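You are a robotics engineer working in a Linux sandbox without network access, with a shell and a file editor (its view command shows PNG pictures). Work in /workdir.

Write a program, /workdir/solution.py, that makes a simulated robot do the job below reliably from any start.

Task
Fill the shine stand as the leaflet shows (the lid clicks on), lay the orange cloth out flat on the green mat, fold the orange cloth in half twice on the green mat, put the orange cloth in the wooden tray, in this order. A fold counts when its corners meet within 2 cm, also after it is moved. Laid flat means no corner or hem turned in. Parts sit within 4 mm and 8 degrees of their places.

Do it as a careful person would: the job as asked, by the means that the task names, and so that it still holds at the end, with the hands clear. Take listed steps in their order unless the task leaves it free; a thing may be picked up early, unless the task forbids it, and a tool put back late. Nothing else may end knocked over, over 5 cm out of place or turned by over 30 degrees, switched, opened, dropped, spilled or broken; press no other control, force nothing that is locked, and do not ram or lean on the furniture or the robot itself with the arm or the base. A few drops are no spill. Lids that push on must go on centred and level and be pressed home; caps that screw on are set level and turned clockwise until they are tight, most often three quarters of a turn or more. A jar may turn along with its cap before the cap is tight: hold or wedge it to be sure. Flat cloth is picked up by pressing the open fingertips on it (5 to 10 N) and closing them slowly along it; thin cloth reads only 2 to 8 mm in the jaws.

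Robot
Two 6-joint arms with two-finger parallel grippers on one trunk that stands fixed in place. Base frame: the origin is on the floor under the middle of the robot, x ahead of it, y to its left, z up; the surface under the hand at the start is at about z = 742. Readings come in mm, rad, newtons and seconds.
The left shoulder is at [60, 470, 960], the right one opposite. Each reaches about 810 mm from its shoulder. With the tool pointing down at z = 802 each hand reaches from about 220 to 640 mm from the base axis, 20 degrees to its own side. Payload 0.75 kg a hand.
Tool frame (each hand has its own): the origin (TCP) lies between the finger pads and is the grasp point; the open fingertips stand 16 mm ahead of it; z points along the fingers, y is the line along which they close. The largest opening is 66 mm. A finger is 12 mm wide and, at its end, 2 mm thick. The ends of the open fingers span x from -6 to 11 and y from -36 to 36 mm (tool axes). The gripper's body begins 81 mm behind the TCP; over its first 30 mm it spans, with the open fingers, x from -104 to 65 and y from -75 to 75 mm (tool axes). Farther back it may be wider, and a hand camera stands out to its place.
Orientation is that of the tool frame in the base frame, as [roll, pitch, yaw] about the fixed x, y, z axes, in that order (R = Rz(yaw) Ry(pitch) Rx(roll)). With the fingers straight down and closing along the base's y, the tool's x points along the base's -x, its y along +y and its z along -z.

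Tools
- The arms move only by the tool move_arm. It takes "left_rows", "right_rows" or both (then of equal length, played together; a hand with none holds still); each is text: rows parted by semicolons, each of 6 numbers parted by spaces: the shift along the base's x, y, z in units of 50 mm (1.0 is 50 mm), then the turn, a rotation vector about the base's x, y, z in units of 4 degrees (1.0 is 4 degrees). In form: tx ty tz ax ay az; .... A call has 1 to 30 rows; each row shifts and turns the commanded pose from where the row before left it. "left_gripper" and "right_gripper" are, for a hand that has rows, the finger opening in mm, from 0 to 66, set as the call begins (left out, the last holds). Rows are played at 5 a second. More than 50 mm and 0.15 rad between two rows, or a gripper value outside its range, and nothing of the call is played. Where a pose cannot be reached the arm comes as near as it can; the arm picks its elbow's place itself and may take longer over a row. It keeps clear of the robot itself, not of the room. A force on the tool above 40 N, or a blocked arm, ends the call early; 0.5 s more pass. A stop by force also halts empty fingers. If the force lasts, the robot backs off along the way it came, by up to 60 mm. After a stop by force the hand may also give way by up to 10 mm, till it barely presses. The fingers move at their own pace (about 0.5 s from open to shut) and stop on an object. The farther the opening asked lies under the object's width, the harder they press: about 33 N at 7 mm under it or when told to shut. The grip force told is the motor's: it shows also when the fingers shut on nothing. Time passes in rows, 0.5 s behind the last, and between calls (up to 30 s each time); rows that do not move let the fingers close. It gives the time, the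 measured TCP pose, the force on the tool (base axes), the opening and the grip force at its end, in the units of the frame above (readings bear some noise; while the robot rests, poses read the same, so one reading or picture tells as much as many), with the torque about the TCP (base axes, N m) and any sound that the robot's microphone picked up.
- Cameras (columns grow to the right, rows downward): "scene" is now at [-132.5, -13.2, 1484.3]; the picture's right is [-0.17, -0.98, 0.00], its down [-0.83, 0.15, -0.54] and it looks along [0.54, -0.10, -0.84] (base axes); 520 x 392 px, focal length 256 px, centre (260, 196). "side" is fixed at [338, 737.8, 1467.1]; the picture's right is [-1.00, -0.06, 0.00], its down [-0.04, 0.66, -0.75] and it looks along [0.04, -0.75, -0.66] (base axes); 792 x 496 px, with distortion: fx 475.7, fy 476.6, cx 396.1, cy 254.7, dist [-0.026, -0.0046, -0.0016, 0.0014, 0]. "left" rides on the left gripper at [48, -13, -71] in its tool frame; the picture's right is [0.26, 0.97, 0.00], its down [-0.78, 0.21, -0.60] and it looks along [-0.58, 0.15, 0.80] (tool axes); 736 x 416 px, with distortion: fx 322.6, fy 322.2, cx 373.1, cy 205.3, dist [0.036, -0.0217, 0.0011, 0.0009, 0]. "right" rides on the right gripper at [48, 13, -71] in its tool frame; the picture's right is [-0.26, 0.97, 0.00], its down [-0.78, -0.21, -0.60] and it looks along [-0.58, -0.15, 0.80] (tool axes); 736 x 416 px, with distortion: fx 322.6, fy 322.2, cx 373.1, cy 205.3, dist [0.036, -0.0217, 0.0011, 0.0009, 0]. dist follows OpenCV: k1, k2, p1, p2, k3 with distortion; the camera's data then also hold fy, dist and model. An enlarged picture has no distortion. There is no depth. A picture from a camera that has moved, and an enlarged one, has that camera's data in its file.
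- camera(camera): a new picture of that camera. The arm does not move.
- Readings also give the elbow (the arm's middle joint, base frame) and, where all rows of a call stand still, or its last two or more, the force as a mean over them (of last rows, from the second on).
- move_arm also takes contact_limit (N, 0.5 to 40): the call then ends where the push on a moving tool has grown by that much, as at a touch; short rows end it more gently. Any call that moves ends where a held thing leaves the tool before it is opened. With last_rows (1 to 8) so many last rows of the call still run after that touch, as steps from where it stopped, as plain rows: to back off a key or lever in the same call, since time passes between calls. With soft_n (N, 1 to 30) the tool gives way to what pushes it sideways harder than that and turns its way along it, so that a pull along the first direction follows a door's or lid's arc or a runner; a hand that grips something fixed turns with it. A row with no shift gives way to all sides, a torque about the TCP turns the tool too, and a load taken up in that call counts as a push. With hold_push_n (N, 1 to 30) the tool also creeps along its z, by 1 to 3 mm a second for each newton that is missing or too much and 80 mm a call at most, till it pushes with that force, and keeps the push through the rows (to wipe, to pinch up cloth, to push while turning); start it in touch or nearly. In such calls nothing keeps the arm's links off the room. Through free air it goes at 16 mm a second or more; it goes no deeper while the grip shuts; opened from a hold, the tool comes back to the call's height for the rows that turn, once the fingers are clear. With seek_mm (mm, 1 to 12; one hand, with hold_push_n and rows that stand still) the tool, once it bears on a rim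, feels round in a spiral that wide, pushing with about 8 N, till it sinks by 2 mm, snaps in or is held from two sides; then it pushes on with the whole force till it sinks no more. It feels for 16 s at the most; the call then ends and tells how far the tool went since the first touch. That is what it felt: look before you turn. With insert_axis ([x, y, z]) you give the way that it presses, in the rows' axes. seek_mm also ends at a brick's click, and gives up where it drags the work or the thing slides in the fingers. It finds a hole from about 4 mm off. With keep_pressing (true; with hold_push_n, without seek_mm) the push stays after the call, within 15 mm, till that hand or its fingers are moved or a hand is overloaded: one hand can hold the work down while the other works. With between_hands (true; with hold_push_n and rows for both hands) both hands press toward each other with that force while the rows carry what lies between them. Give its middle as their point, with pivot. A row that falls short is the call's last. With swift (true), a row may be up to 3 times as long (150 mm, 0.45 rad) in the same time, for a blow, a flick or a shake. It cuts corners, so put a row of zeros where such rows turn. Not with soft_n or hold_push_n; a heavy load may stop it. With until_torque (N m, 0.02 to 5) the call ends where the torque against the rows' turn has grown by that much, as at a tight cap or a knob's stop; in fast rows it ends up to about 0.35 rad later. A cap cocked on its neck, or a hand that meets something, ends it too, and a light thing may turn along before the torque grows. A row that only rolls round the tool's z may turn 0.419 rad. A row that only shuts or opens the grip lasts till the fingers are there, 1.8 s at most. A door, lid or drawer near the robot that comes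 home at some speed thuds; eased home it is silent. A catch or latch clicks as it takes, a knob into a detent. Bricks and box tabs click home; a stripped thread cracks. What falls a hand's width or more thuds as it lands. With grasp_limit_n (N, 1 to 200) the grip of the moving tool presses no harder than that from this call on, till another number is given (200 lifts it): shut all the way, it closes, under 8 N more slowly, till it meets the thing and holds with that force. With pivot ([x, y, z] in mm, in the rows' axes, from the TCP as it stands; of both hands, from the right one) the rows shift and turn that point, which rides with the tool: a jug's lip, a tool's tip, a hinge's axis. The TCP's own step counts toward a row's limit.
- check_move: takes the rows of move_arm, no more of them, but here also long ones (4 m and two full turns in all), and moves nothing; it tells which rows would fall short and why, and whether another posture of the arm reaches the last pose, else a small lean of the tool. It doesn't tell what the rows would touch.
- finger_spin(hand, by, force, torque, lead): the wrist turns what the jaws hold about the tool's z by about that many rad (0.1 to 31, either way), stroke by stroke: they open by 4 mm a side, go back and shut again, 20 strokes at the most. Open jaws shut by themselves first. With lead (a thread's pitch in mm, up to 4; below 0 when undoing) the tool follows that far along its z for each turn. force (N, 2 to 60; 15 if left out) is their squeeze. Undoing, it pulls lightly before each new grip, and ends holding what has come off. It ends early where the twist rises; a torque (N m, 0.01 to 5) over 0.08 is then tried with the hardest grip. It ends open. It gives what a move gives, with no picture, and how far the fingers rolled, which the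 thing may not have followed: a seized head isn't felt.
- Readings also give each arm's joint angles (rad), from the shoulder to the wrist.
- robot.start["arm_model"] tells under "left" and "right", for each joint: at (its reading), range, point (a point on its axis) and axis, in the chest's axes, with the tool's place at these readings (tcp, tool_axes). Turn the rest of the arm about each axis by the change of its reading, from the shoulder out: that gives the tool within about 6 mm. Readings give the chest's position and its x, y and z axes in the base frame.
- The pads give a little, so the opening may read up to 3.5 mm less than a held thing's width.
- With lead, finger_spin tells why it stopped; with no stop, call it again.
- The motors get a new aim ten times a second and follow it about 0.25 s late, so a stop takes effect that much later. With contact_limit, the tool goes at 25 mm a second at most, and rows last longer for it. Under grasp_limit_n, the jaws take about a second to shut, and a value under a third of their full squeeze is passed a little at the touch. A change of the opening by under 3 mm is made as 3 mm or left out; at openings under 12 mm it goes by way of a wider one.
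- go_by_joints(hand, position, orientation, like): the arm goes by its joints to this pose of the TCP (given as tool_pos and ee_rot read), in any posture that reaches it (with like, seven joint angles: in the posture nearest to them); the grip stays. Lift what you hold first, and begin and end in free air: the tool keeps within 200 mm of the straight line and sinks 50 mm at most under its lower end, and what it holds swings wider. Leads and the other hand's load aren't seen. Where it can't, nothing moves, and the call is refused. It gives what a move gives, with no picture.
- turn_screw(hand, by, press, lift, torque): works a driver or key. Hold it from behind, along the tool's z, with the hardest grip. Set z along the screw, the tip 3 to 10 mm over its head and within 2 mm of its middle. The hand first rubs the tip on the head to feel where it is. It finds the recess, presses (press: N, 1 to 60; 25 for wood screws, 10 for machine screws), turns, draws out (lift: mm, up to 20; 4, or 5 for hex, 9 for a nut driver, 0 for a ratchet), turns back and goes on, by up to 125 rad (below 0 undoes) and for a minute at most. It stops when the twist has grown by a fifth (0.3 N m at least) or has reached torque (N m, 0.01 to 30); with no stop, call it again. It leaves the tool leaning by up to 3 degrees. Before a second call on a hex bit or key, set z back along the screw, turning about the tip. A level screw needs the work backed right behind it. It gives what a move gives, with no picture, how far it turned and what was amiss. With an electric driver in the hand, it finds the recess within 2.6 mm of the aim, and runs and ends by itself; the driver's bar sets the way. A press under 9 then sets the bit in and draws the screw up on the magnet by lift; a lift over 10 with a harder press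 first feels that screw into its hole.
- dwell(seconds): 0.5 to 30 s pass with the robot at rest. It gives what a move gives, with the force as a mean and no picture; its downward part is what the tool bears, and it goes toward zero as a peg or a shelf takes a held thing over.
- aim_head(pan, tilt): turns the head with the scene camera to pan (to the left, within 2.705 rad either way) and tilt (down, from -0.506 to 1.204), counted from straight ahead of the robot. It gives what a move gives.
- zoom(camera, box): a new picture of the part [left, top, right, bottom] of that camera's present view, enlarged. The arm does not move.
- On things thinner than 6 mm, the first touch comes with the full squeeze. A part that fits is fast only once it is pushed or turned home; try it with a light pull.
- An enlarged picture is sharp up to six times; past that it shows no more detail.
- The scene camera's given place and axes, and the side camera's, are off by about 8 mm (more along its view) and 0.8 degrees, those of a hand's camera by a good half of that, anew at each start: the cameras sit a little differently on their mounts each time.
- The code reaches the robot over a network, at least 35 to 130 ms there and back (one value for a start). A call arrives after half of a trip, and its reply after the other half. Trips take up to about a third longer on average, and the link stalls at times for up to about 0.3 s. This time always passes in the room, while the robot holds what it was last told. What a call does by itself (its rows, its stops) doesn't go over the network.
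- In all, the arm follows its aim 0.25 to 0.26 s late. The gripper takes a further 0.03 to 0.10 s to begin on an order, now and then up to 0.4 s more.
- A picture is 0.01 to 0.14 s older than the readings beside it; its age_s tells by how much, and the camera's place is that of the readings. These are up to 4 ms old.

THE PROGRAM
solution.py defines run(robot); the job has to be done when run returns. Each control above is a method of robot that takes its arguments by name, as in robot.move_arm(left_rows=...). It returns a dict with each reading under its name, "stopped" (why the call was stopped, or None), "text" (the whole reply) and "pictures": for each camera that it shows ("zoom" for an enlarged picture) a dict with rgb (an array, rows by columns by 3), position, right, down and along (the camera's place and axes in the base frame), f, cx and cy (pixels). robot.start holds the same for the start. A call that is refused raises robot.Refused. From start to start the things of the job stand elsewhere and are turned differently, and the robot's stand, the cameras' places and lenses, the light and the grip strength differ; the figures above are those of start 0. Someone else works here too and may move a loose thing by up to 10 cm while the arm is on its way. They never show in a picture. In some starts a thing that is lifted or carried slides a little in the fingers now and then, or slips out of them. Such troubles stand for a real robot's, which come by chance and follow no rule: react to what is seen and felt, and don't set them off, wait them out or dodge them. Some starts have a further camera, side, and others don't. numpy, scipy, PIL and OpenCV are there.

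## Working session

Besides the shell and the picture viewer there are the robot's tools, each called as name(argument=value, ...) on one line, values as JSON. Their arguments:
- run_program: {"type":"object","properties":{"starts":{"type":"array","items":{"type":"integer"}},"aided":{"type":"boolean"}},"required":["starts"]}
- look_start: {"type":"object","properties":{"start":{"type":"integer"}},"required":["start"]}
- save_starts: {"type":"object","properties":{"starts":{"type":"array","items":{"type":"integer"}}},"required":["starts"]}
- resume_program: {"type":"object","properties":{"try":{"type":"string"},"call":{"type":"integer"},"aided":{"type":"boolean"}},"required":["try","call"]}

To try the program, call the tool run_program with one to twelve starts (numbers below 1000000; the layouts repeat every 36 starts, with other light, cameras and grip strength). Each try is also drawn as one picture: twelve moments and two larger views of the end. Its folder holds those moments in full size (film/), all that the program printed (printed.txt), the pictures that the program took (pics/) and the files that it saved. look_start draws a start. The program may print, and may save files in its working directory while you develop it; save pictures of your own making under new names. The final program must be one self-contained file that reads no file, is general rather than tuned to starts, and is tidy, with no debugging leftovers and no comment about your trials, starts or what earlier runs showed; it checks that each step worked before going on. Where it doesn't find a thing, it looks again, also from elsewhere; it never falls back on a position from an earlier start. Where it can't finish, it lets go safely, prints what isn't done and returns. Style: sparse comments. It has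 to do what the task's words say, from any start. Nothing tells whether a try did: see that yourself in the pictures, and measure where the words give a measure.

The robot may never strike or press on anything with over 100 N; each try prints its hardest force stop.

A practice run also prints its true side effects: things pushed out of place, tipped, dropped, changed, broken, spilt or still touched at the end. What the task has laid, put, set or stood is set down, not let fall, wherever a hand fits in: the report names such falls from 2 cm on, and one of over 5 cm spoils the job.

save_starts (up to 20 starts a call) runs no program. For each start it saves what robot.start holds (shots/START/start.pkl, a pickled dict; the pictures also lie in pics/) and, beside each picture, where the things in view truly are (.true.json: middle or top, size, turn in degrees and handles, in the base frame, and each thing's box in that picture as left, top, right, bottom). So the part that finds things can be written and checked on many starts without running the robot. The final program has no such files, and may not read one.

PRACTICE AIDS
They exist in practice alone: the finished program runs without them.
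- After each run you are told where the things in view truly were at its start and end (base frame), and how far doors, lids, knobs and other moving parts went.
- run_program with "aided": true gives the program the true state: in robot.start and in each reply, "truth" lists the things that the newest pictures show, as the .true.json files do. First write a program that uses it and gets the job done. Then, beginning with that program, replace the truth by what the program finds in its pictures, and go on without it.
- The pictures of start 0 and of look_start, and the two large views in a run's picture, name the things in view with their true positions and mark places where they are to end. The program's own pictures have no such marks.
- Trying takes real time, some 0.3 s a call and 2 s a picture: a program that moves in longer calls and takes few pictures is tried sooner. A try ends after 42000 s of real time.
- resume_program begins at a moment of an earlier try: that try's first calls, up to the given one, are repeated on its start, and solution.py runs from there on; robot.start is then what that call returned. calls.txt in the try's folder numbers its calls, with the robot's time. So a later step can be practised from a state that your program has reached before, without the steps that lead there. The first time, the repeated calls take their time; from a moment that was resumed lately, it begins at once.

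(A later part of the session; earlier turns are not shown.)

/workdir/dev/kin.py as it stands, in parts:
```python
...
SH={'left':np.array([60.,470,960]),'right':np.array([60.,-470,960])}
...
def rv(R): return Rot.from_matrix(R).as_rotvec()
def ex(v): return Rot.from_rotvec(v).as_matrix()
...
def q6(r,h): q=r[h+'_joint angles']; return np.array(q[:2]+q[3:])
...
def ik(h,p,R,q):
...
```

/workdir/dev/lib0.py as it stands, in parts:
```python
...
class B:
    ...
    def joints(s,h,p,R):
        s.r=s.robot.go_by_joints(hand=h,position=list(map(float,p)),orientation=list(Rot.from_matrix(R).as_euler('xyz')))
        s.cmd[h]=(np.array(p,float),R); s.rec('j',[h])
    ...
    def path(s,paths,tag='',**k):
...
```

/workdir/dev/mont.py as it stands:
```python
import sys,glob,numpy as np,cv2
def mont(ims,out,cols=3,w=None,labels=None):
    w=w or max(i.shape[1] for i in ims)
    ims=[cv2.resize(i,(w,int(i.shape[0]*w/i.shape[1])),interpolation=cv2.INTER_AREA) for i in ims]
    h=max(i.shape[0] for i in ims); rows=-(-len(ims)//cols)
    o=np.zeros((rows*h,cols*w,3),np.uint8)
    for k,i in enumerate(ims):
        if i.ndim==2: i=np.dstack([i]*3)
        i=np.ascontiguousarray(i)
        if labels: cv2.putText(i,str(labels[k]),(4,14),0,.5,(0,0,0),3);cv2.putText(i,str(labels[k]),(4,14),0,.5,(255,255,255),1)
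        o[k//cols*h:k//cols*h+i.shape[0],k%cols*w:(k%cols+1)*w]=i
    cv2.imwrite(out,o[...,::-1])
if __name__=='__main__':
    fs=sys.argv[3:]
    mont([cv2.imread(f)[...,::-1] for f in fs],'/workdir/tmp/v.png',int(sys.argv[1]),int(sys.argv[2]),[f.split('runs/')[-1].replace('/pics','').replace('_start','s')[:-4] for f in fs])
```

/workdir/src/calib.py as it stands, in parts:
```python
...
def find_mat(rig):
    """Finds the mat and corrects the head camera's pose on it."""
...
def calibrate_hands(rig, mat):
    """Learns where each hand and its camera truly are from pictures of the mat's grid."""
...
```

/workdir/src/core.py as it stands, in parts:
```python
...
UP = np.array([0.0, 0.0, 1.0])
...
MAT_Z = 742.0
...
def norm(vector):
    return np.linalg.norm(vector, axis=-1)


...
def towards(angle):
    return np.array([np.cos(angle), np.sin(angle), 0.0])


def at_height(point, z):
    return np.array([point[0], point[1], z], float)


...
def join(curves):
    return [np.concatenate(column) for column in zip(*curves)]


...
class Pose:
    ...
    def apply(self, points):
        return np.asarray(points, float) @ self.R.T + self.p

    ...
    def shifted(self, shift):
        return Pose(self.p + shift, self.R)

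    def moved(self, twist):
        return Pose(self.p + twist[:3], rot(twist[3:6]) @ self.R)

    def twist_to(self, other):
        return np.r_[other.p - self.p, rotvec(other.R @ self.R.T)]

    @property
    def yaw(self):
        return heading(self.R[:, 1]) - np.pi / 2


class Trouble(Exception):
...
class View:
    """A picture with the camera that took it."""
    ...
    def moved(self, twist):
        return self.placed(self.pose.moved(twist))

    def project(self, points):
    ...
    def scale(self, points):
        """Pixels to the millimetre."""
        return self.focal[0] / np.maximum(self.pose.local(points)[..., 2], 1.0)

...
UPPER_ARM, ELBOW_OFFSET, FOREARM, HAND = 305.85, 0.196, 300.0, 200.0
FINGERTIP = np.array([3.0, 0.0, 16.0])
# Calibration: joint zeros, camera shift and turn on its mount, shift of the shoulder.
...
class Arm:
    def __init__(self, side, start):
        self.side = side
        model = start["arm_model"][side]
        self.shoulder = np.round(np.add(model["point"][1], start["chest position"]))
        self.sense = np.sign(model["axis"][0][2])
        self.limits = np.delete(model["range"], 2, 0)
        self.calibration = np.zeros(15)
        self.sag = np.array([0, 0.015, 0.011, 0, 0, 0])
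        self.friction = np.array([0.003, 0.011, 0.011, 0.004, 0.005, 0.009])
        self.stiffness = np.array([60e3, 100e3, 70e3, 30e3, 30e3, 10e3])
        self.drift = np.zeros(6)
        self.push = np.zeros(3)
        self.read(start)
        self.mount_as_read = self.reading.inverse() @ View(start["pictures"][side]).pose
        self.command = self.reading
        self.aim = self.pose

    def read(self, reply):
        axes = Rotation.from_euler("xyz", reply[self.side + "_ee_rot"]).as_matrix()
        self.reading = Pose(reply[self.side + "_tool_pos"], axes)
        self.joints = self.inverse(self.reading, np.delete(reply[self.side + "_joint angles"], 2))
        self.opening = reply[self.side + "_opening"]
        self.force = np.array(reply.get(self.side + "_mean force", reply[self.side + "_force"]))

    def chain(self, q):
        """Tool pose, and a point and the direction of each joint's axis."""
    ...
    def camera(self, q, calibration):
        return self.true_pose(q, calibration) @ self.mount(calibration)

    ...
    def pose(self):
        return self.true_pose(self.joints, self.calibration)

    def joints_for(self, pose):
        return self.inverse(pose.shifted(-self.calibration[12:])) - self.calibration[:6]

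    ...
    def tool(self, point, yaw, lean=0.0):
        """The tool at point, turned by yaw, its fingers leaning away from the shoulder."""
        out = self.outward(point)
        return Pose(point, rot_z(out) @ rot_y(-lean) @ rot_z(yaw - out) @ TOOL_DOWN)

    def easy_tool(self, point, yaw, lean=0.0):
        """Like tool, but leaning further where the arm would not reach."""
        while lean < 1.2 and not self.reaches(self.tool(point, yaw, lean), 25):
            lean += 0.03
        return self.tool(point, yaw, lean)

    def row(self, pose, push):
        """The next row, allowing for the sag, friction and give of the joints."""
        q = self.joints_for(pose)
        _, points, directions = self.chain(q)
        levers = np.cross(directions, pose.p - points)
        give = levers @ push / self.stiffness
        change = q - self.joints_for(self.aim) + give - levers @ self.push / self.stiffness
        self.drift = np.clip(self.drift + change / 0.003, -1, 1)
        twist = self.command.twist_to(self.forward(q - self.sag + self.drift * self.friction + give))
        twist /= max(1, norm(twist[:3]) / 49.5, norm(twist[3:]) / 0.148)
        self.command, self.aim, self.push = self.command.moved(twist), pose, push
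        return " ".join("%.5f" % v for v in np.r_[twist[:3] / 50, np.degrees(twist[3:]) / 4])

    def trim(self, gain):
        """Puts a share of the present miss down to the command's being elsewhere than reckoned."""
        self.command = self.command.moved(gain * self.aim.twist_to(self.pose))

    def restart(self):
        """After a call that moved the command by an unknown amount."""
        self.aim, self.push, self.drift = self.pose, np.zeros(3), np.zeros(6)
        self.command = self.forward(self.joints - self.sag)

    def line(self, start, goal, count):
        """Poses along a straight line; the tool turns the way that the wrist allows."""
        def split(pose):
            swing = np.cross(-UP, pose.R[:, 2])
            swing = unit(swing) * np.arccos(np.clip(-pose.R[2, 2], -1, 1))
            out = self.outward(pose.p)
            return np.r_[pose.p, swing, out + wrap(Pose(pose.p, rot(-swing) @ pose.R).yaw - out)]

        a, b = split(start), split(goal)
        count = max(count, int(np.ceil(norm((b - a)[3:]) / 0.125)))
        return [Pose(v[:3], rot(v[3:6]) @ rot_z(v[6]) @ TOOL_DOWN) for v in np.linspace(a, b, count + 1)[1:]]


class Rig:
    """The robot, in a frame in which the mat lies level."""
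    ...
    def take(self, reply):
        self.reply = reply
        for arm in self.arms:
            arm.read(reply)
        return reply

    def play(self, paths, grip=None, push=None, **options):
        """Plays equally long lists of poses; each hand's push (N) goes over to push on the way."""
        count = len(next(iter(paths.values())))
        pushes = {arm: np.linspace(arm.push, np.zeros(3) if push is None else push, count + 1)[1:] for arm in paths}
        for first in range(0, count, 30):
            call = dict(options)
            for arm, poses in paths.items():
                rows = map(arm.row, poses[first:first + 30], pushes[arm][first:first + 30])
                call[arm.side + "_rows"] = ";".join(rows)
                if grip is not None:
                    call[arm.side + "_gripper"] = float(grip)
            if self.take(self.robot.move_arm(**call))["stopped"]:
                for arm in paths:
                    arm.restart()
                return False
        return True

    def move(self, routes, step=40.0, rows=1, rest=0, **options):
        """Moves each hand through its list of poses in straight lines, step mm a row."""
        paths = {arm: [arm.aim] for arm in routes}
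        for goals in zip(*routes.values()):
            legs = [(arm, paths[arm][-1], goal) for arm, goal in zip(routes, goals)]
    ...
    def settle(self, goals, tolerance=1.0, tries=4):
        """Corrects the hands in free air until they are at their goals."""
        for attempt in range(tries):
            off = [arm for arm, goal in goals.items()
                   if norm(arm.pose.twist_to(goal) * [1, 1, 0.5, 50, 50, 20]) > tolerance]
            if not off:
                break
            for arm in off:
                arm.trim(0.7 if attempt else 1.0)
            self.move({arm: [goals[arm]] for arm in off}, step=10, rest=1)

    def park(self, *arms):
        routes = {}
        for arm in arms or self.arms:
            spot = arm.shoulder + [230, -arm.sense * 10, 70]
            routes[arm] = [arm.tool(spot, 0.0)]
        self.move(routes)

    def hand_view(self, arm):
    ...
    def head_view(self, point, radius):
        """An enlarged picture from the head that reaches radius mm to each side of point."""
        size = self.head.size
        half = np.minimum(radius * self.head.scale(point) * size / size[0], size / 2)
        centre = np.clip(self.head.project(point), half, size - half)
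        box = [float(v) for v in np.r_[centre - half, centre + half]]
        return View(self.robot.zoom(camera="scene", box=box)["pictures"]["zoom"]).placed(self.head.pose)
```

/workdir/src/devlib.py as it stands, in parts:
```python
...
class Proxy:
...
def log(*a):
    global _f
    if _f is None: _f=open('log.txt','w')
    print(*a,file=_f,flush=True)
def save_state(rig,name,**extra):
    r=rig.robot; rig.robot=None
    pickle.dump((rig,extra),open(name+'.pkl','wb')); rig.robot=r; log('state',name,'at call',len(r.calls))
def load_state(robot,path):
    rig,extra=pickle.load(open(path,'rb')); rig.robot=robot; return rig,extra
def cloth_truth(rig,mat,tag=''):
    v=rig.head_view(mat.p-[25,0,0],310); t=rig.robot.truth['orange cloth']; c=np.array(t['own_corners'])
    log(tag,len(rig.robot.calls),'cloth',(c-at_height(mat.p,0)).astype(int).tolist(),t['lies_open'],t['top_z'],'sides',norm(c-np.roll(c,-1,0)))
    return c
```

run_program(starts=[0,13], aided=true)

```text
start 0: the program ran to its end; ended at 87 s after 67 calls; force stops 7, the hardest at 52 N; side effects: none; picture: runs/005_start0/film.png
truly, at the start (base frame, mm): small wax tin middle [300.0, 303.0, 754.0], turned -103.0 degrees; white lotion bottle middle [324.0, 372.0, 775.0], turned -62.0 degrees; red shine brush middle [318.0, 179.0, 755.0], turned 57.0 degrees; dauber middle [405.0, 330.0, 797.0], turned -90.0 degrees; blue tin lid middle [480.0, 353.0, 745.0], turned -23.0 degrees; orange cloth middle [514.0, -100.0, 753.0], its own corners [[633.0, -42.0, 745.0], [636.0, -200.0, 743.0], [414.0, -211.0, 743.0], [396.0, 55.0, 743.0]], 52% lying open; green mat top [495.0, -100.0, 742.0], turned -90.0 degrees; wooden tray top [465.0, -450.0, 745.0], turned -90.0 degrees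; steel shank middle [355.0, 450.0, 762.0], turned 0.0 degrees
truly, at the end (base frame, mm): small wax tin middle [300.0, 303.0, 754.0], turned -103.0 degrees; white lotion bottle middle [324.0, 372.0, 775.0], turned -62.0 degrees; red shine brush middle [318.0, 179.0, 755.0], turned 57.0 degrees; dauber middle [405.0, 330.0, 797.0], turned -90.0 degrees; blue tin lid middle [480.0, 353.0, 745.0], turned -23.0 degrees; orange cloth middle [514.0, -100.0, 753.0], its own corners [[633.0, -42.0, 745.0], [636.0, -200.0, 743.0], [414.0, -211.0, 743.0], [396.0, 55.0, 743.0]], 52% lying open; green mat top [495.0, -100.0, 742.0], turned -90.0 degrees; wooden tray top [465.0, -450.0, 745.0], turned -90.0 degrees; wooden tray middle [465.0, -450.0, 753.0], turned -90.0 degrees; steel shank middle [355.0, 450.0, 762.0], turned 0.0 degrees; pale heel lift middle [355.0, 541.0, 763.0], turned -90.0 degrees; dark heel lift middle [355.0, 636.0, 763.0], turned -90.0 degrees; cork filler middle [460.0, 450.0, 762.0], turned 0.0 degrees; dark heel lift middle [460.0, 541.0, 763.0], turned -90.0 degrees; pale heel lift middle [460.0, 636.0, 763.0], turned -90.0 degrees; steel toe plate middle [566.0, 538.0, 761.0], turned -90.0 degrees
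left 7 [0.3 0.2 0.1 0.2 0.1 0.1 0.1] [-0.2 -0.3  0.3 -0.1 -1.1  1.  -0.6 -0.2  1.  -0.1  1.3  1.2  0.5 -0.3 -0.1] 61 0.25
right 6 [0.2 0.3 0.2 0.2 0.1 0.1] [-0.2 -0.2 -0.   0.7  0.  -1.1 -0.7 -1.  -0.5 -0.6  0.3 -0.6  1.4 -0.4  0. ] 64 0.22

start 13: the program ran to its end; ended at 89 s after 70 calls; force stops 6, the hardest at 52 N; side effects: none; picture: runs/005_start13/film.png
truly, at the start (base frame, mm): small wax tin middle [331.0, 129.0, 754.0], turned -23.0 degrees; white lotion bottle middle [351.0, 288.0, 775.0], turned -96.0 degrees; red shine brush middle [439.0, 118.0, 755.0], turned 20.0 degrees; dauber middle [455.0, 280.0, 797.0], turned -90.0 degrees; blue tin lid middle [340.0, 217.0, 745.0], turned -145.0 degrees; orange cloth middle [578.0, -201.0, 753.0], its own corners [[678.0, -114.0, 744.0], [723.0, -265.0, 743.0], [512.0, -332.0, 743.0], [418.0, -89.0, 743.0]], 52% lying open; green mat top [545.0, -150.0, 742.0], turned -90.0 degrees; wooden tray top [515.0, -500.0, 745.0], turned -90.0 degrees; steel shank middle [405.0, 400.0, 762.0], turned 0.0 degrees; cork filler middle [510.0, 400.0, 762.0], turned 0.0 degrees; pale heel lift middle [405.0, 491.0, 763.0], turned -90.0 degrees
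truly, at the end (base frame, mm): small wax tin middle [331.0, 129.0, 754.0], turned -23.0 degrees; white lotion bottle middle [351.0, 288.0, 775.0], turned -96.0 degrees; red shine brush middle [439.0, 118.0, 755.0], turned 20.0 degrees; dauber middle [455.0, 280.0, 797.0], turned -90.0 degrees; blue tin lid middle [340.0, 217.0, 745.0], turned -145.0 degrees; orange cloth middle [578.0, -201.0, 753.0], its own corners [[678.0, -114.0, 744.0], [723.0, -265.0, 743.0], [512.0, -332.0, 743.0], [418.0, -89.0, 743.0]], 52% lying open; green mat top [545.0, -150.0, 742.0], turned -90.0 degrees; wooden tray top [515.0, -500.0, 745.0], turned -90.0 degrees; wooden tray middle [515.0, -500.0, 753.0], turned -90.0 degrees; pale heel lift middle [405.0, 491.0, 763.0], turned -90.0 degrees; steel shank middle [405.0, 400.0, 762.0], turned 0.0 degrees; dark heel lift middle [405.0, 586.0, 763.0], turned -90.0 degrees; dark heel lift middle [510.0, 491.0, 763.0], turned -90.0 degrees; cork filler middle [510.0, 400.0, 762.0], turned 0.0 degrees; pale heel lift middle [510.0, 586.0, 763.0], turned -90.0 degrees; steel toe plate middle [616.0, 488.0, 761.0], turned -90.0 degrees
left 8 [0.2 0.4 0.2 0.2 0.2 0.1 0.2 0.1] [ 0.3 -0.2  1.1 -0.1 -0.7 -0.5 -0.6 -1.   0.1  0.2 -0.4 -0.7  0.4  0.8  0.5] 66 0.51
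right 6 [0.1 0.2 0.5 0.3 0.3 0.5] [ 1.   0.2  1.7 -1.9  0.1 -0.   1.1  1.  -1.6  0.1 -0.8 -0.4  0.7  1.1  1.2] 66 0.65
```

```bash
cd /workdir; cat runs/005_start0/log.txt; head -22 runs/005_start13/log.txt
```

```text
[ 512.3 -102.1  742. ] 0.29911631345749023 {'name': 'green mat', 'top': [495.0, -100.0, 742.0], 'size': [436.0, 436.0], 'yaw': -90.0}
state cal at call 27
arrive [-1.4 -1.2 12.9  1.6 -0.5 -0.9]
settle [-4.4 -4.1 -4.  -0.2  0.5  0.5]
settle [ 1.9  1.6 -0.7 -0.2  0.2 -0.1]
settle [ 2.6  1.6 -0.8 -0.1 -0.1 -0.1]
settle [-1.   0.9 -1.5 -0.1  0.2  0.1]
settle [-0.9  0.8 -0.8 -0.1  0.2  0.1]
settle [ 0.1  1.   0.  -0.1 -0.1  0.4]
down [ 3.5  2.9  5.6  0.5 -1.   0.3] [-0.2  0.5  2.2]
press 0 [ 3.6  2.7  4.9  0.5 -1.   0.3] [0.1 0.3 1.6] [ -0.7 -26.  -13.2 -11.1   2.8  -6.1] [ 0.1 -0.5 -0.3  0.  -0.1 -0. ]
  cam err [ 0.1  0.4 -0.3 -0.1  0.   0. ]
press 4 [ 3.2  2.4  0.6  0.3 -0.9  0.2] [-0.4 -0.6  2.7] [  0.5 -24.7 -13.3 -15.6   6.3   0.3] [-0.1 -0.7 -0.1 -0.   0.1  0. ]
press 8 [ 3.3  2.4  0.5  0.3 -0.9  0.2] [-4.2 -3.  15.1] [  0.5 -37.8 -11.  -16.5  17.7   1.2] [ 0.1 -3.6  0.1  0.   1.  -0. ]
STOPPED 40 stopped in row 4 (right hand): the force on the tool passed its limit at 47 N (the readings are from after the stop); the commanded pose is now the measured one
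press 16 [ 3.3  2.3  0.6  0.4 -0.8  0.2] [-10.7  -9.9  37.7] [ 0.  0.  0.  0. -0.  0.] [-0.5 -8.7  1.1 -0.1  2.8 -0. ]
STOPPED 41 stopped in row 4 (right hand): the force on the tool passed its limit at 49 N (the readings are from after the stop); the commanded pose is now the measured one
press 24 [ 3.2  2.4  0.6  0.4 -0.8  0.2] [-0.4 -1.9  2.2] [0. 0. 0. 0. 0. 0.] [-0.4 -0.4  0.4 -0.1  0.3 -0. ]
STOPPED 42 stopped in row 4 (right hand): the force on the tool passed its limit at 48 N (the readings are from after the stop); the commanded pose is now the measured one
press 36 [ 3.2  2.2  0.7  0.6 -0.8  0.3] [1.  0.4 1.9] [ 0.  0. -0. -0.  0. -0.] [-0.1 -0.8 -0.8 -0.  -0.2  0. ]
STOPPED 43 stopped in row 4 (right hand): the force on the tool passed its limit at 52 N (the readings are from after the stop); the commanded pose is now the measured one
press 50 [ 3.2  2.2  0.7  0.6 -0.8  0.3] [-0.2  0.   1.5] [ 0.  0. -0. -0.  0. -0.] [ 0.  -0.4 -0.1  0.   0.  -0. ]
  cam err [ 0.   0.4 -0.1 -0.1 -0.  -0.1]
STOPPED 45 stopped in row 4 (right hand): the force on the tool passed its limit at 52 N (the readings are from after the stop); the commanded pose is now the measured one
press 24 [ 3.2  2.1  0.6  0.5 -0.8  0.1] [-0.1  0.1  1.6] [-0. -0.  0.  0.  0. -0.] [ 0.  -0.5 -0.2  0.  -0.  -0. ]
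press 8 [ 3.4  2.2  0.5  0.7 -0.8  0.1] [-6.  -4.3 36.8] [ -2.  -38.3  -4.2   0.2  14.4  -4.7] [ 0.  -9.9 -2.  -0.   1.3 -0. ]
arrive [-5.2 -2.3  0.5  0.   0.6  0.2]
settle [-2.8 -2.5 -5.7 -0.4  0.9  0.4]
settle [-0.9 -1.7 -5.7 -0.2  0.3 -0.2]
settle [-1.3 -1.7 -5.5 -0.3  0.4 -0.2]
settle [-1.5 -0.9 -4.4 -0.1  0.5 -0.2]
settle [ 0.3 -0.1 -1.2 -0.   0.2 -0.2]
settle [ 2.9  1.1  2.2  0.3 -0.6 -0.2]
down [ 8.5  3.4 16.6  0.9 -2.1 -0.2] [-1.5 -0.5  2.4]
press 0 [ 8.8  3.2 16.9  1.  -2.2 -0.2] [-0.2 -0.7  1.7] [  1.4 -41.4 -17.7   0.   -0.1   8.3] [-0.3 -0.8 -0.3 -0.1  0.1  0. ]
  cam err [-0.3  0.3 -0.8  0.  -0.   0. ]
press 4 [ 8.2  3.3 12.4  0.9 -2.2 -0.1] [-1.1 -0.5  1.6] [  2.8 -41.6 -14.5  -2.6  -1.1  10.4] [-0.1 -0.6  0.  -0.   0.2  0. ]
press 8 [ 8.6  3.6  8.2  1.  -2.2 -0.1] [-2.  -0.7  1.6] [  2.3 -41.5 -12.6  -0.5  -4.    8. ] [ 0.  -0.4  0.4  0.   0.4 -0. ]
press 16 [ 7.8  3.   1.   0.7 -2.   0.1] [-6.8 -2.8  6.5] [  3.3 -42.9  -8.3  -4.8   4.3   8.8] [-0.1 -1.8  1.1 -0.   1.4 -0. ]
press 24 [ 8.3  3.1  0.7  0.6 -1.9  0.2] [-14.2  -5.5  18.5] [  3.9 -57.4  -2.9  -7.1  22.1   8.7] [-0.1 -6.3  1.1 -0.   2.9 -0. ]
STOPPED 62 stopped in row 5 (right hand): the force on the tool passed its limit at 40 N (the readings are from after the stop); the commanded pose is now the measured one
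press 36 [ 8.   3.3  0.9  0.5 -1.8  0.2] [-25.1  -9.   31.1] [-0. -0.  0.  0.  0. -0.] [  0.2 -10.3   2.1   0.1   5.1   0. ]
STOPPED 63 stopped in row 8 (right hand): the force on the tool passed its limit at 44 N (the readings are from after the stop); the commanded pose is now the measured one
press 50 [ 8.1  3.2  1.   0.5 -1.8  0.1] [0.3 1.5 3.7] [ 0.  0. -0. -0.  0.  0.] [ 0.7 -2.  -1.2  0.2 -0.2 -0. ]
  cam err [-0.3  0.3 -0.5  0.1 -0.   0. ]
press 24 [ 8.3  3.1  0.7  0.7 -2.1  0.1] [-11.4  -4.   31.8] [  1.6 -59.1 -13.7  -5.1  17.    8.1] [  0.2 -13.6  -3.5  -0.    2.2   0. ]
press 8 [ 5.9  2.7  1.   0.8 -1.4  0.4] [8.  3.4 2.6] [  0.3  -4.4 -16.3   1.9 -11.8  -2.7] [ 0.1 -3.1 -3.9  0.  -1.8  0. ]
[ 549.1 -141.5  742. ] -0.3233566284179819 {'name': 'green mat', 'top': [545.0, -150.0, 742.0], 'size': [436.0, 436.0], 'yaw': -90.0}
state cal at call 30
arrive [ 1.4 -0.6  9.5  1.2 -0.6 -0.3]
settle [-2.3 -1.5 -1.1 -0.1  0.1  0.2]
settle [-1.5 -0.5 -1.3 -0.2  0.2  0.1]
settle [-1.4 -0.4 -1.3 -0.2  0.2  0.1]
settle [-0.9  0.9 -0.8  0.1  0.3 -0.4]
settle [-0.1  1.3 -0.8  0.2  0.1 -0.1]
settle [ 0.1  1.2 -0.7  0.2  0.1  0. ]
down [ 4.2  1.5  4.7  0.2 -1.   0.5] [-0.1  0.   2.1]
press 0 [ 3.7  1.3  4.1  0.2 -0.8  0.4] [-0.4  0.2  2.2] [ -2.6 -22.  -14.5   0.1   5.9 -12.6] [ 0.1 -0.7 -0.2  0.   0.1 -0. ]
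  cam err [ 0.9  0.2 -0.2 -0.3 -0.2 -0.1]
press 4 [ 3.1  1.3 -0.   0.1 -0.7  0.4] [-1.5 -0.1  2.8] [ -1.3 -21.9 -12.7  -1.6   7.5  -9.3] [ 0.2 -0.6  0.2  0.   0.3  0. ]
press 8 [ 3.2  1.3 -0.3  0.2 -0.6  0.4] [-5.5 -2.7 15. ] [ -2.7 -34.1 -10.3   2.8  19.2 -15.5] [-0.1 -3.7  0.4 -0.   1.1 -0. ]
STOPPED 43 stopped in row 4 (right hand): the force on the tool passed its limit at 40 N (the readings are from after the stop); the commanded pose is now the measured one
press 16 [ 3.1  1.4 -0.   0.1 -0.7  0.4] [-16.1  -7.3  36.3] [ 0. -0. -0. -0.  0.  0.] [-0.1 -8.3  2.3 -0.1  3.3 -0. ]
STOPPED 44 stopped in row 4 (right hand): the force on the tool passed its limit at 50 N (the readings are from after the stop); the commanded pose is now the measured one
press 24 [ 3.1  1.4 -0.   0.2 -0.8  0.5] [ 0.2 -1.3  6.4] [-0.  0. -0. -0.  0.  0.] [-0.4 -2.  -0.9 -0.1 -0.   0. ]
STOPPED 45 stopped in row 4 (right hand): the force on the tool passed its limit at 46 N (the readings are from after the stop); the commanded pose is now the measured one
press 36 [ 3.1  1.4 -0.   0.2 -0.8  0.5] [-0.1  0.6  5.9] [-0.  0. -0. -0.  0.  0.] [ 0.2 -1.9 -1.   0.1 -0.1 -0. ]
STOPPED 46 stopped in row 4 (right hand): the force on the tool passed its limit at 46 N (the readings are from after the stop); the commanded pose is now the measured one
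press 50 [ 3.1  1.4 -0.1  0.3 -0.7  0.5] [ 0.4 -0.3  5.6] [-0. -0.  0. -0.  0. -0.] [-0.1 -1.9 -1.  -0.  -0.1  0. ]
```

```bash
cd /workdir/dev
cat > a9.py <<'E'
import pickle
from kin import *
np.set_printoptions(precision=1,suppress=True,linewidth=170)
X=[]
for s in (0,1,5):
    D=pickle.load(open(f'../runs/004_start{s}/data.pkl','rb'))
    for h in SH:
        prev=None
        for l in D['log']:
            if h not in l['hs']: continue
            q=q6(l['r'],h); c=ik(h,*l['cmd'][h],q)
            if prev is not None and l['tag']=='big':
                p0,R0=prev; p1,R1=l['cmd'][h]
                cb=ik(h,p1+(p0-p1)*.1,ex(rv(R0@R1.T)*.1)@R1,c)
                X.append((q-c,c-cb,q))
            prev=l['cmd'][h]
E,Dv,Q=[np.array(x) for x in zip(*X)]
a1=Q[:,1]+.196;a2=Q[:,1]+Q[:,2];a3=a2+Q[:,4]
for j in (1,2,4):
    for sg in (1,-1):
        k=Dv[:,j]*sg>.008
        A=np.c_[np.ones(k.sum()),np.sin(a1[k]),np.sin(a2[k]),np.sin(a3[k])][:,{1:[0,1,2,3],2:[0,2,3],4:[0,3]}[j]]; b=E[k,j]*1e3; w=np.linalg.lstsq(A,b,rcond=None)[0]
        print(j,sg,k.sum(),w,'res',round((A@w-b).std(),1),round(b.mean(),1),round(b.std(),1))
E
python3 a9.py
```

```text
1 1 56 [ 9.9  3.1 -8.8  4.4] res 3.4 4.1 3.7
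1 -1 32 [18.4 21.5 -0.5  8.1] res 3.1 26.5 4.5
2 1 49 [ 9.2 -9.3 -5.6] res 5.1 -0.3 5.2
2 -1 53 [20.1  4.  -4.8] res 7.7 23.4 7.8
4 1 51 [-5.9  4.9] res 6.9 -5.4 6.9
4 -1 47 [4.3 4.5] res 5.7 5.7 5.8
```

```bash
cd /workdir/src; python3 - <<'E'
import re
s=open('core.py').read()
s=s.replace('''        self.sag = np.array([0, 0.015, 0.011, 0, 0, 0])
        self.friction = np.array([0.003, 0.011, 0.011, 0.004, 0.005, 0.009])
        self.stiffness = np.array([60e3, 100e3, 70e3, 30e3, 30e3, 10e3])
''','''        # How far each joint's command has to lead it while it turns backward, and forward.
        self.lead = np.array([[-3, -26, -23, -4, -5, -8], [3, -4, 0, 4, 5, 8]]) / 1000
''')
s=s.replace('''FINGERTIP =''','''STIFFNESS = np.array([300e3, 300e3, 220e3, 100e3, 100e3, 30e3])  # N mm / rad
FINGERTIP =''')
a=s.index('    def row(self'); b=s.index('    def line(self')
s=s[:a]+'''    def row(self, pose, push):
        """The next row, allowing for the sag, friction and give of the joints."""
        q = self.joints_for(pose)
        _, points, directions = self.chain(q)
        levers = np.cross(directions, pose.p - points) / STIFFNESS[:, None]
        change = q - self.joints_for(self.aim) + levers @ (push - self.push)
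        self.drift = np.clip(self.drift + change / 0.0015, -1, 1)
        backward, forward = self.lead[0] - [0, 0.02 * (np.sin(q[1]) - 0.2), 0, 0, 0, 0], self.lead[1]
        lead = backward + (forward - backward) * (self.drift + 1) / 2
        twist = self.command.twist_to(self.forward(q + lead + levers @ push))
        twist /= max(1, norm(twist[:3]) / 49.5, norm(twist[3:]) / 0.148)
        self.command, self.aim, self.push = self.command.moved(twist), pose, push
        return " ".join("%.5f" % v for v in np.r_[twist[:3] / 50, np.degrees(twist[3:]) / 4])

    def learn(self):
        """Adapts the leads to what a move in free air fell short by."""
        miss = np.clip(self.joints_for(self.aim) - self.joints, -0.008, 0.008)
        self.lead += 0.45 * miss * np.array([self.drift < -0.7, self.drift > 0.7])

    def restart(self):
        """Goes on from where the hand is, after the robot has dropped its command there."""
        self.aim, self.command, self.push, self.drift = self.pose, self.reading, np.zeros(3), np.zeros(6)

'''+s[b:]
s=s.replace('''    def play(self, paths, grip=None, push=None, **options):''','''    def play(self, paths, grip=None, push=None, free=True, **options):''')
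s=s.replace('''                return False
        return True

    def move''','''                return False
        if free and push is None:
            for arm in paths:
                arm.learn()
        return True

    def move''')
s=s.replace('''                arm.trim(0.7 if attempt else 1.0)
''','''                arm.aim, arm.drift = arm.pose, np.zeros(6)
''').replace('for attempt in range(tries):','for _ in range(tries):')
s=s.replace('''    def park(self, *arms):
        routes = {}
        for arm in arms or self.arms:
            spot = arm.shoulder + [230, -arm.sense * 10, 70]
            routes[arm] = [arm.tool(spot, 0.0)]
        self.move(routes)
''','''    def jump(self, arm, pose):
        """An absolute move, after which the commanded pose is known."""
        command = arm.forward(arm.joints_for(pose) + arm.lead.mean(0))
        self.take(self.robot.go_by_joints(hand=arm.side, position=command.p.tolist(),
                                          orientation=Rotation.from_matrix(command.R).as_euler("xyz").tolist()))
        arm.restart()
        if not self.reply["stopped"]:
            arm.command = command

    def park(self, *arms):
        self.move({arm: [arm.home] for arm in arms or self.arms})
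''')
s=s.replace('''    def easy_tool(''','''    @property
    def home(self):
        return self.tool(self.shoulder + [230, 0, 70], 0.0)

    def easy_tool(''')
open('core.py','w').write(s)
E
cd ..; cat > solution.py <<'E'
import sys; sys.path.insert(0,'/workdir/src')
from devlib import *
from calib import *
S=[1,1,1,57,57,57]
def run(robot):
    robot=Proxy(robot); rig=Rig(robot)
    for arm in rig.arms: rig.jump(arm,arm.home)
    mat=find_mat(rig); log(mat.p,np.degrees(mat.yaw),robot.truth['green mat'])
    calibrate_hands(rig,mat); rig.park()
    save_state(rig,'cal',mat=mat,true_mat=np.array(robot.truth['green mat']['top']))
    arm=rig.right
    for spot in ([-190,-190,0],[0,-195,0]):
        g=arm.tool(mat.p+spot+[0,0,45],0.3)
        rig.move({arm:[g.shifted(UP*60),g]},grip=30); log('arrive',g.twist_to(arm.pose)*S)
        for i in range(5):
            rig.settle({arm:g},0.01,1); log('settle',g.twist_to(arm.pose)*S)
        g=g.shifted(-UP*24); rig.move({arm:[g]},step=5); log('down',g.twist_to(arm.pose)*S,arm.force)
        rig.move({arm:[g]},rest=5,hold_push_n=7,free=False); log('hold',g.twist_to(arm.pose)*S,arm.force,[l for l in rig.reply['text'].split('\n') if not l.startswith(('left_','right_','chest','head'))])
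        rig.move({arm:[g]},rest=2,free=False); log('after',g.twist_to(arm.pose)*S,arm.force)
        g=g.shifted(UP*80); rig.move({arm:[g]},free=False); log('up',g.twist_to(arm.pose)*S,arm.force)
        log(arm.lead*1e3)
E
```

```text
(no output)
```

run_program(starts=[0,8], aided=true)

```text
start 0: the program ran to its end; ended at 65 s after 48 calls; force stops 0; side effects: none; picture: runs/006_start0/film.png
truly, at the start (base frame, mm): small wax tin middle [300.0, 303.0, 754.0], turned -103.0 degrees; white lotion bottle middle [324.0, 372.0, 775.0], turned -62.0 degrees; red shine brush middle [318.0, 179.0, 755.0], turned 57.0 degrees; dauber middle [405.0, 330.0, 797.0], turned -90.0 degrees; blue tin lid middle [480.0, 353.0, 745.0], turned -23.0 degrees; orange cloth middle [514.0, -100.0, 753.0], its own corners [[633.0, -42.0, 745.0], [636.0, -200.0, 743.0], [414.0, -211.0, 743.0], [396.0, 55.0, 743.0]], 52% lying open; green mat top [495.0, -100.0, 742.0], turned -90.0 degrees; wooden tray top [465.0, -450.0, 745.0], turned -90.0 degrees; steel shank middle [355.0, 450.0, 762.0], turned 0.0 degrees
truly, at the end (base frame, mm): small wax tin middle [300.0, 303.0, 754.0], turned -103.0 degrees; white lotion bottle middle [324.0, 372.0, 775.0], turned -62.0 degrees; red shine brush middle [318.0, 179.0, 755.0], turned 57.0 degrees; dauber middle [405.0, 330.0, 797.0], turned -90.0 degrees; blue tin lid middle [480.0, 353.0, 745.0], turned -23.0 degrees; orange cloth middle [514.0, -100.0, 753.0], its own corners [[633.0, -42.0, 745.0], [636.0, -200.0, 743.0], [414.0, -211.0, 743.0], [396.0, 55.0, 743.0]], 52% lying open; green mat top [495.0, -100.0, 742.0], turned -90.0 degrees; wooden tray top [465.0, -450.0, 745.0], turned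 -90.0 degrees; wooden tray middle [465.0, -450.0, 753.0], turned -90.0 degrees; steel shank middle [355.0, 450.0, 762.0], turned 0.0 degrees; pale heel lift middle [355.0, 541.0, 763.0], turned -90.0 degrees; dark heel lift middle [355.0, 636.0, 763.0], turned -90.0 degrees; cork filler middle [460.0, 450.0, 762.0], turned 0.0 degrees; dark heel lift middle [460.0, 541.0, 763.0], turned -90.0 degrees; pale heel lift middle [460.0, 636.0, 763.0], turned -90.0 degrees; steel toe plate middle [566.0, 538.0, 761.0], turned -90.0 degrees
left 6 [0.2 0.1 0.2 0.1 0.1 0.1] [-0.2 -0.3  0.  -0.1 -1.   1.  -0.6 -0.2  1.  -0.2  1.3  1.2  0.5 -0.3 -0.4] 61 0.31
right 6 [0.2 0.2 0.2 0.1 0.1 0.1] [-0.2 -0.2 -0.2  0.7  0.1 -1.1 -0.8 -1.  -0.5 -0.5  0.3 -0.5  1.4 -0.5 -0.2] 64 0.19

start 8: the program ran to its end; ended at 66 s after 48 calls; force stops 0; side effects: none; picture: runs/006_start8/film.png
truly, at the start (base frame, mm): small wax tin middle [295.0, 96.0, 754.0], turned 152.0 degrees; white lotion bottle middle [288.0, 283.0, 775.0], turned -95.0 degrees; red shine brush middle [386.0, 135.0, 755.0], turned 112.0 degrees; dauber middle [405.0, 230.0, 797.0], turned -90.0 degrees; blue tin lid middle [295.0, 210.0, 745.0], turned -87.0 degrees; orange cloth middle [543.0, -167.0, 753.0], its own corners [[643.0, -81.0, 744.0], [688.0, -232.0, 743.0], [471.0, -297.0, 743.0], [381.0, -54.0, 743.0]], 52% lying open; green mat top [495.0, -200.0, 742.0], turned -90.0 degrees; wooden tray top [465.0, -550.0, 745.0], turned -90.0 degrees; steel shank middle [355.0, 350.0, 762.0], turned 0.0 degrees; cork filler middle [460.0, 350.0, 762.0], turned 0.0 degrees; pale heel lift middle [355.0, 441.0, 763.0], turned -90.0 degrees
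truly, at the end (base frame, mm): small wax tin middle [295.0, 96.0, 754.0], turned 152.0 degrees; white lotion bottle middle [288.0, 283.0, 775.0], turned -95.0 degrees; red shine brush middle [386.0, 135.0, 755.0], turned 112.0 degrees; dauber middle [405.0, 230.0, 797.0], turned -90.0 degrees; blue tin lid middle [295.0, 210.0, 745.0], turned -87.0 degrees; orange cloth middle [543.0, -167.0, 753.0], its own corners [[643.0, -81.0, 744.0], [688.0, -232.0, 743.0], [471.0, -297.0, 743.0], [381.0, -54.0, 743.0]], 52% lying open; green mat top [495.0, -200.0, 742.0], turned -90.0 degrees; wooden tray top [465.0, -550.0, 745.0], turned -90.0 degrees; wooden tray middle [465.0, -550.0, 753.0], turned -90.0 degrees; pale heel lift middle [355.0, 441.0, 763.0], turned -90.0 degrees; dark heel lift middle [355.0, 536.0, 763.0], turned -90.0 degrees; steel shank middle [355.0, 350.0, 762.0], turned 0.0 degrees; dark heel lift middle [460.0, 441.0, 763.0], turned -90.0 degrees; pale heel lift middle [460.0, 536.0, 763.0], turned -90.0 degrees; cork filler middle [460.0, 350.0, 762.0], turned 0.0 degrees; steel toe plate middle [566.0, 438.0, 761.0], turned -90.0 degrees
left 6 [0.3 0.2 0.3 0.2 0.2 0.1] [ 0.   0.2  0.3 -0.8 -1.  -0.  -0.9  0.2 -0.1 -0.1 -0.7  0.6 -0.8  0.7  0.3] 65 0.22
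right 7 [0.2 0.2 0.2 0.3 0.4 0.1 0.1] [ 1.1 -0.  -0.9 -0.9 -0.4  0.1  0.3  0.3 -0.6 -1.2  0.8 -0.1  0.1  0.9 -1. ] 64 0.27
```

```bash
cd /workdir; cat runs/006_start0/log.txt runs/006_start8/log.txt
```

```text
[ 512.4 -102.1  742. ] 0.35868164896965554 {'name': 'green mat', 'top': [495.0, -100.0, 742.0], 'size': [436.0, 436.0], 'yaw': -90.0}
state cal at call 28
arrive [ 1.4  0.9  2.2  0.1 -0.2 -0.5]
settle [ 2.   0.3  0.6  0.1 -0.4 -0.1]
settle [-0.6 -0.7 -0.3 -0.1  0.   0.3]
settle [ 0.7  0.6  0.8  0.   0.1 -0.2]
settle [ 0.4 -0.5 -0.4  0.1 -0.2  0.2]
settle [ 0.3 -0.5 -0.4 -0.  -0.2 -0. ]
down [ 0.1  1.1  0.5  0.2 -0.2 -0.2] [0.1 1.  1.1]
hold [-1.2  0.3 -4.8 -0.   0.1 -0.1] [-1.8 -1.5 11.1] ['t: 50.5', "right joints allow a turn about the tool's z of: [2.618, -3.491]"]
after [-1.2  0.3 -4.8 -0.   0.1 -0.1] [0.7 0.2 6.1]
up [ 0.2 -0.8 -5.7  0.2 -0.1  0.2] [-1.3 -0.2 -2.8]
[[ -1.1 -22.2 -17.1  -3.4   1.3  -0.9]
 [  2.5  -3.7  -2.1   3.4   3.1   0. ]]
arrive [-0.4 -3.2 -4.1  0.   0.3 -0.4]
settle [ 1.1 -3.2 -3.8 -0.1 -0.  -0.1]
settle [ 0.6 -0.3 -2.5 -0.1  0.1  0.2]
settle [ 0.8 -0.1 -1.1 -0.  -0.2  0.3]
settle [-0.9 -0.3 -0.9 -0.   0.4  0. ]
settle [ 0.9 -0.1 -0.3 -0.  -0.2  0. ]
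down [-1.4 -1.  -3.1 -0.3  0.2  0.1] [1.7 0.4 1.7]
hold [-1.6 -1.2 -4.6 -0.2  0.4  0. ] [-3.1 -2.4 11. ] ['t: 63.1', "right joints allow a turn about the tool's z of: [2.793, -3.142]"]
after [-1.6 -1.2 -4.6 -0.2  0.4  0. ] [-2.7 -1.9 11.1]
up [  1.2   0.2 -10.4  -0.1   0.1  -0. ] [-0.5 -0.2 -2.7]
[[  2.  -31.3 -16.3   0.3   7.    0.2]
 [  5.9  -8.6  -5.8   2.5   7.4   4.8]]
[ 498.9 -184.1  742. ] 0.7156695127487265 {'name': 'green mat', 'top': [495.0, -200.0, 742.0], 'size': [436.0, 436.0], 'yaw': -90.0}
state cal at call 28
arrive [ 2.   0.6  2.6  0.1 -0.6 -0.5]
settle [ 0.8  0.2  0.2  0.  -0.2 -0.3]
settle [-0.4  0.4 -0.1  0.1  0.2  0.2]
settle [ 0.1  0.7  0.1  0.2 -0.1  0.2]
settle [ 2.8  0.3  1.  -0.1 -0.4  0.1]
settle [ 1.6  0.9  0.5  0.1 -0.2  0. ]
down [-0.4  0.6  0.1  0.1  0.1  0. ] [ 1.3 -0.2  2.3]
hold [ 0.1  0.1 -6.   0.2 -0.   0.2] [-1.2 -0.8 10.9] ['t: 51.0', "right joints allow a turn about the tool's z of: [2.967, -2.967]"]
after [ 0.1  0.1 -6.   0.2 -0.   0.2] [-2.3 -1.  17.1]
up [ 1.2  0.7 -7.2  0.3 -0.4  0. ] [-0.6  0.7 -2.9]
[[ -6.  -24.6 -13.1  -4.4  -3.6  -4.9]
 [  2.1  -2.7   0.9   2.4   2.2   6. ]]
arrive [-1.9 -0.7 -9.1 -0.1  0.6 -0.1]
settle [-0.1 -0.6 -7.5 -0.   0.1 -0. ]
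settle [ 0.5 -0.5 -5.9 -0.  -0.2 -0. ]
settle [-0.  -0.5 -3.9 -0.1 -0.1 -0.1]
settle [ 0.4 -0.7 -2.8 -0.1  0.   0. ]
settle [-0.5 -0.3 -1.7  0.   0.1  0. ]
down [-0.9  0.4 -5.4  0.2  0.1 -0.2] [-1.3 -0.3  9.6]
hold [-0.9  0.4 -5.4  0.2  0.1 -0.2] [-3.3 -0.4  8.4] ['t: 63.9', "right joints allow a turn about the tool's z of: [3.142, -2.793]"]
after [-0.9  0.5 -5.4  0.2  0.1 -0.2] [-3.1 -0.4  8.1]
up [-1.3 -0.3 -2.3 -0.1  0.1  0. ] [ 0.1 -0.6 -2.6]
[[ -5.7 -39.6 -15.8  -4.4   3.6  -5.2]
 [  2.9  -9.9  -2.4   0.5  16.7   6. ]]
```

```bash
cd /workdir; cat >> src/devlib.py <<'E'
def peek(rig,p,r=150):
    if 'side' not in SIDE: return
    v=SIDE['side']; c=v.project(p); h=r*v.scale(p)*np.array([1,.63])
    rig.robot.zoom(camera='side',box=[float(x) for x in np.r_[c-h,c+h]])
SIDE={}
def side_init(rig):
    try: SIDE['side']=View(rig.robot.camera(camera='side')['pictures']['side'])
    except Exception as e: log('no side',e)
S6=[1,1,1,57,57,57]
def st(rig,tag,*arms):
    log(tag,len(rig.robot.calls),*[(a.side[0],a.aim.twist_to(a.pose)[:3].round(1).tolist(),'F',a.force.round(1).tolist(),'o',a.opening) for a in arms or rig.arms])
E
cat > dev/show.sh <<'E'
#!/bin/bash
# show.sh RUN COLS WIDTH [from] [to]
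cd /workdir/runs/$1/pics; python3 /workdir/dev/mont.py $2 $3 $(ls *.png | awk -F_ -v a=${4:-1} -v b=${5:-9999} '$1+0>=a && $1+0<=b' | sort -n)
E
chmod +x dev/show.sh
cat > solution.py <<'E'
import sys; sys.path.insert(0,'/workdir/src')
from devlib import *
from calib import *
def run(robot):
    robot=Proxy(robot); rig,ex=load_state(robot,'/workdir/runs/006_start0/cal.pkl'); mat=ex['mat']; tm=ex['true_mat']; side_init(rig)
    W=lambda c: mat.apply(c-tm)
    c=W(cloth_truth(rig,mat)); L,R=rig.arms
    def spot(arm,k,d):
        p=at_height(c[k]+towards(d)*32,MAT_Z+17.5); return arm.tool(p,d)
    g={L:spot(L,3,np.radians(-58)),R:spot(R,2,np.radians(82))}
    rig.move({a:[g[a].shifted(UP*100),g[a].shifted(UP*20)] for a in g},grip=36)
    rig.settle({a:g[a].shifted(UP*20) for a in g},2,2); st(rig,'above')
    rig.move({a:[g[a]] for a in g},step=6,free=False)
    rig.move({a:[g[a]] for a in g},rows=2,push=-UP*7); st(rig,'press'); peek(rig,g[L].p,70)
    rig.move({a:[g[a]] for a in g},rows=6,push=-UP*7,grip=0,grasp_limit_n=30); st(rig,'closed'); peek(rig,g[L].p,70); rig.head_view(g[R].p,80)
    rig.move({a:[g[a].shifted(UP*50)] for a in g},step=15); st(rig,'lift');  peek(rig,g[L].p+UP*30,90); rig.head_view(g[R].p+UP*30,80)
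    def pair(x,z,lean=0,w=240): return {a:a.easy_tool(mat.p+[x,40+s*w/2,z],-s*np.radians(45),np.radians(lean)) for a,s in((L,1),(R,-1))}
    def route(*ps): return {a:[p[a] for p in ps] for a in rig.arms}
    rig.move(route(pair(-20,200),pair(20,340)),step=25); st(rig,'hang'); peek(rig,mat.p+[20,40,170],330); cloth_truth(rig,mat,'hang'); rig.head_view(mat.p+[20,40,200],250)
    rig.move(route(pair(110,320),pair(80,240),pair(-20,140),pair(-120,50),pair(-160,24)),step=20); st(rig,'laid'); peek(rig,mat.p,300);  cloth_truth(rig,mat,'laid')
    rig.move(route(pair(-160,24)),grip=40,rows=3)
    rig.move(route(pair(-160,100)),step=20); rig.park(); cloth_truth(rig,mat,'end'); peek(rig,mat.p,300)
    save_state(rig,'flat',**ex)
E
```

```text
(no output)
```

resume_program(try="006_start0", call=28, aided=true)

```text
start 0: the program ran to its end; ended at 73 s after 26 calls; force stops 0; side effects: none; picture: runs/007_start0/film.png
truly, at the start (base frame, mm): small wax tin middle [300.0, 303.0, 754.0], turned -103.0 degrees; white lotion bottle middle [324.0, 372.0, 775.0], turned -62.0 degrees; red shine brush middle [318.0, 179.0, 755.0], turned 57.0 degrees; dauber middle [405.0, 330.0, 797.0], turned -90.0 degrees; blue tin lid middle [480.0, 353.0, 745.0], turned -23.0 degrees; orange cloth middle [514.0, -100.0, 753.0], its own corners [[633.0, -42.0, 745.0], [636.0, -200.0, 743.0], [414.0, -211.0, 743.0], [396.0, 55.0, 743.0]], 52% lying open; green mat top [495.0, -100.0, 742.0], turned -90.0 degrees; wooden tray top [465.0, -450.0, 745.0], turned -90.0 degrees; steel shank middle [355.0, 450.0, 762.0], turned 0.0 degrees
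truly, at the end (base frame, mm): small wax tin middle [300.0, 303.0, 754.0], turned -103.0 degrees; white lotion bottle middle [324.0, 372.0, 775.0], turned -62.0 degrees; red shine brush middle [318.0, 179.0, 755.0], turned 57.0 degrees; dauber middle [405.0, 330.0, 797.0], turned -90.0 degrees; blue tin lid middle [480.0, 353.0, 745.0], turned -23.0 degrees; orange cloth middle [459.0, -58.0, 746.0], its own corners [[514.0, 93.0, 743.0], [587.0, -193.0, 744.0], [302.0, -199.0, 749.0], [321.0, 91.0, 748.0]], 73% lying open; green mat top [495.0, -100.0, 742.0], turned -90.0 degrees; wooden tray top [465.0, -450.0, 745.0], turned -90.0 degrees; steel shank middle [355.0, 450.0, 762.0], turned 0.0 degrees; pale heel lift middle [355.0, 541.0, 763.0], turned -90.0 degrees; dark heel lift middle [355.0, 636.0, 763.0], turned -90.0 degrees; cork filler middle [460.0, 450.0, 762.0], turned 0.0 degrees; dark heel lift middle [460.0, 541.0, 763.0], turned -90.0 degrees; wooden tray middle [465.0, -450.0, 753.0], turned -90.0 degrees; pale heel lift middle [460.0, 636.0, 763.0], turned -90.0 degrees; steel toe plate middle [566.0, 538.0, 761.0], turned -90.0 degrees
```

```bash
cd /workdir; r=$(ls runs | tail -1); echo $r; cat runs/$r/log.txt; ls runs/$r/pics | grep png | tr '\n' ' '; head -3 runs/$r/calls.txt
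```

```text
007_start0
 2 cloth [[120, 60, 745], [123, -97, 743], [-98, -108, 743], [-116, 157, 743]] 0.52 783.0 sides [158.  222.3 266.6 256.1]
above 5 ('l', [2.2, 3.4, -5.9], 'F', [9.8, -7.7, -5.7], 'o', 35.9) ('r', [0.4, -0.4, 0.8], 'F', [-4.1, -3.2, 3.7], 'o', 35.9)
press 7 ('l', [1.0, 4.6, -0.3], 'F', [4.3, -0.6, 14.1], 'o', 36.3) ('r', [2.0, -0.5, 0.2], 'F', [-1.1, -2.3, 12.7], 'o', 35.9)
closed 9 ('l', [0.6, 4.0, -0.0], 'F', [2.8, 0.2, 14.6], 'o', 2.0) ('r', [1.4, -1.1, 0.1], 'F', [-2.0, -3.4, 15.1], 'o', 3.5)
lift 12 ('l', [3.3, 4.4, 1.5], 'F', [1.1, 3.5, -3.9], 'o', 2.0) ('r', [1.9, -0.5, -0.6], 'F', [-0.8, -3.1, -2.0], 'o', 2.7)
hang 15 ('l', [0.8, -2.7, 6.5], 'F', [4.5, -4.7, -0.5], 'o', 2.0) ('r', [-1.0, 1.7, -7.6], 'F', [-7.8, -5.0, -4.2], 'o', 2.0)
hang 17 cloth [[2, 199, 745], [61, -85, 743], [-19, -90, 1054], [-2, 173, 1077]] 0.16 1082.0 sides [291.  321.4 265.5 333.1]
laid 19 ('l', [-4.6, -3.7, 4.8], 'F', [3.8, -4.7, -2.6], 'o', 2.0) ('r', [0.9, 2.8, 0.7], 'F', [4.0, 3.1, -2.2], 'o', 2.0)
laid 21 cloth [[1, 195, 743], [74, -90, 744], [-202, -89, 754], [-193, 180, 765]] 0.68 765.0 sides [295.2 277.2 270.4 196.8]
end 25 cloth [[1, 195, 743], [74, -90, 744], [-210, -96, 749], [-191, 193, 748]] 0.73 759.0 sides [295.2 285.1 290.6 193.1]
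state flat at call 26
036_side.png 037_zoom.png 044_zoom.png 047_zoom.png 048_zoom.png 050_zoom.png 051_zoom.png 054_zoom.png 055_zoom.png 056_zoom.png 059_zoom.png 060_zoom.png 065_zoom.png 066_zoom.png 1 1.8 s go_by_joints
2 3.6 s go_by_joints
3 4.8 s aim_head
```

```bash
cd /workdir; dev/show.sh 007_start0 3 500 44
```

```text
(no output)
```

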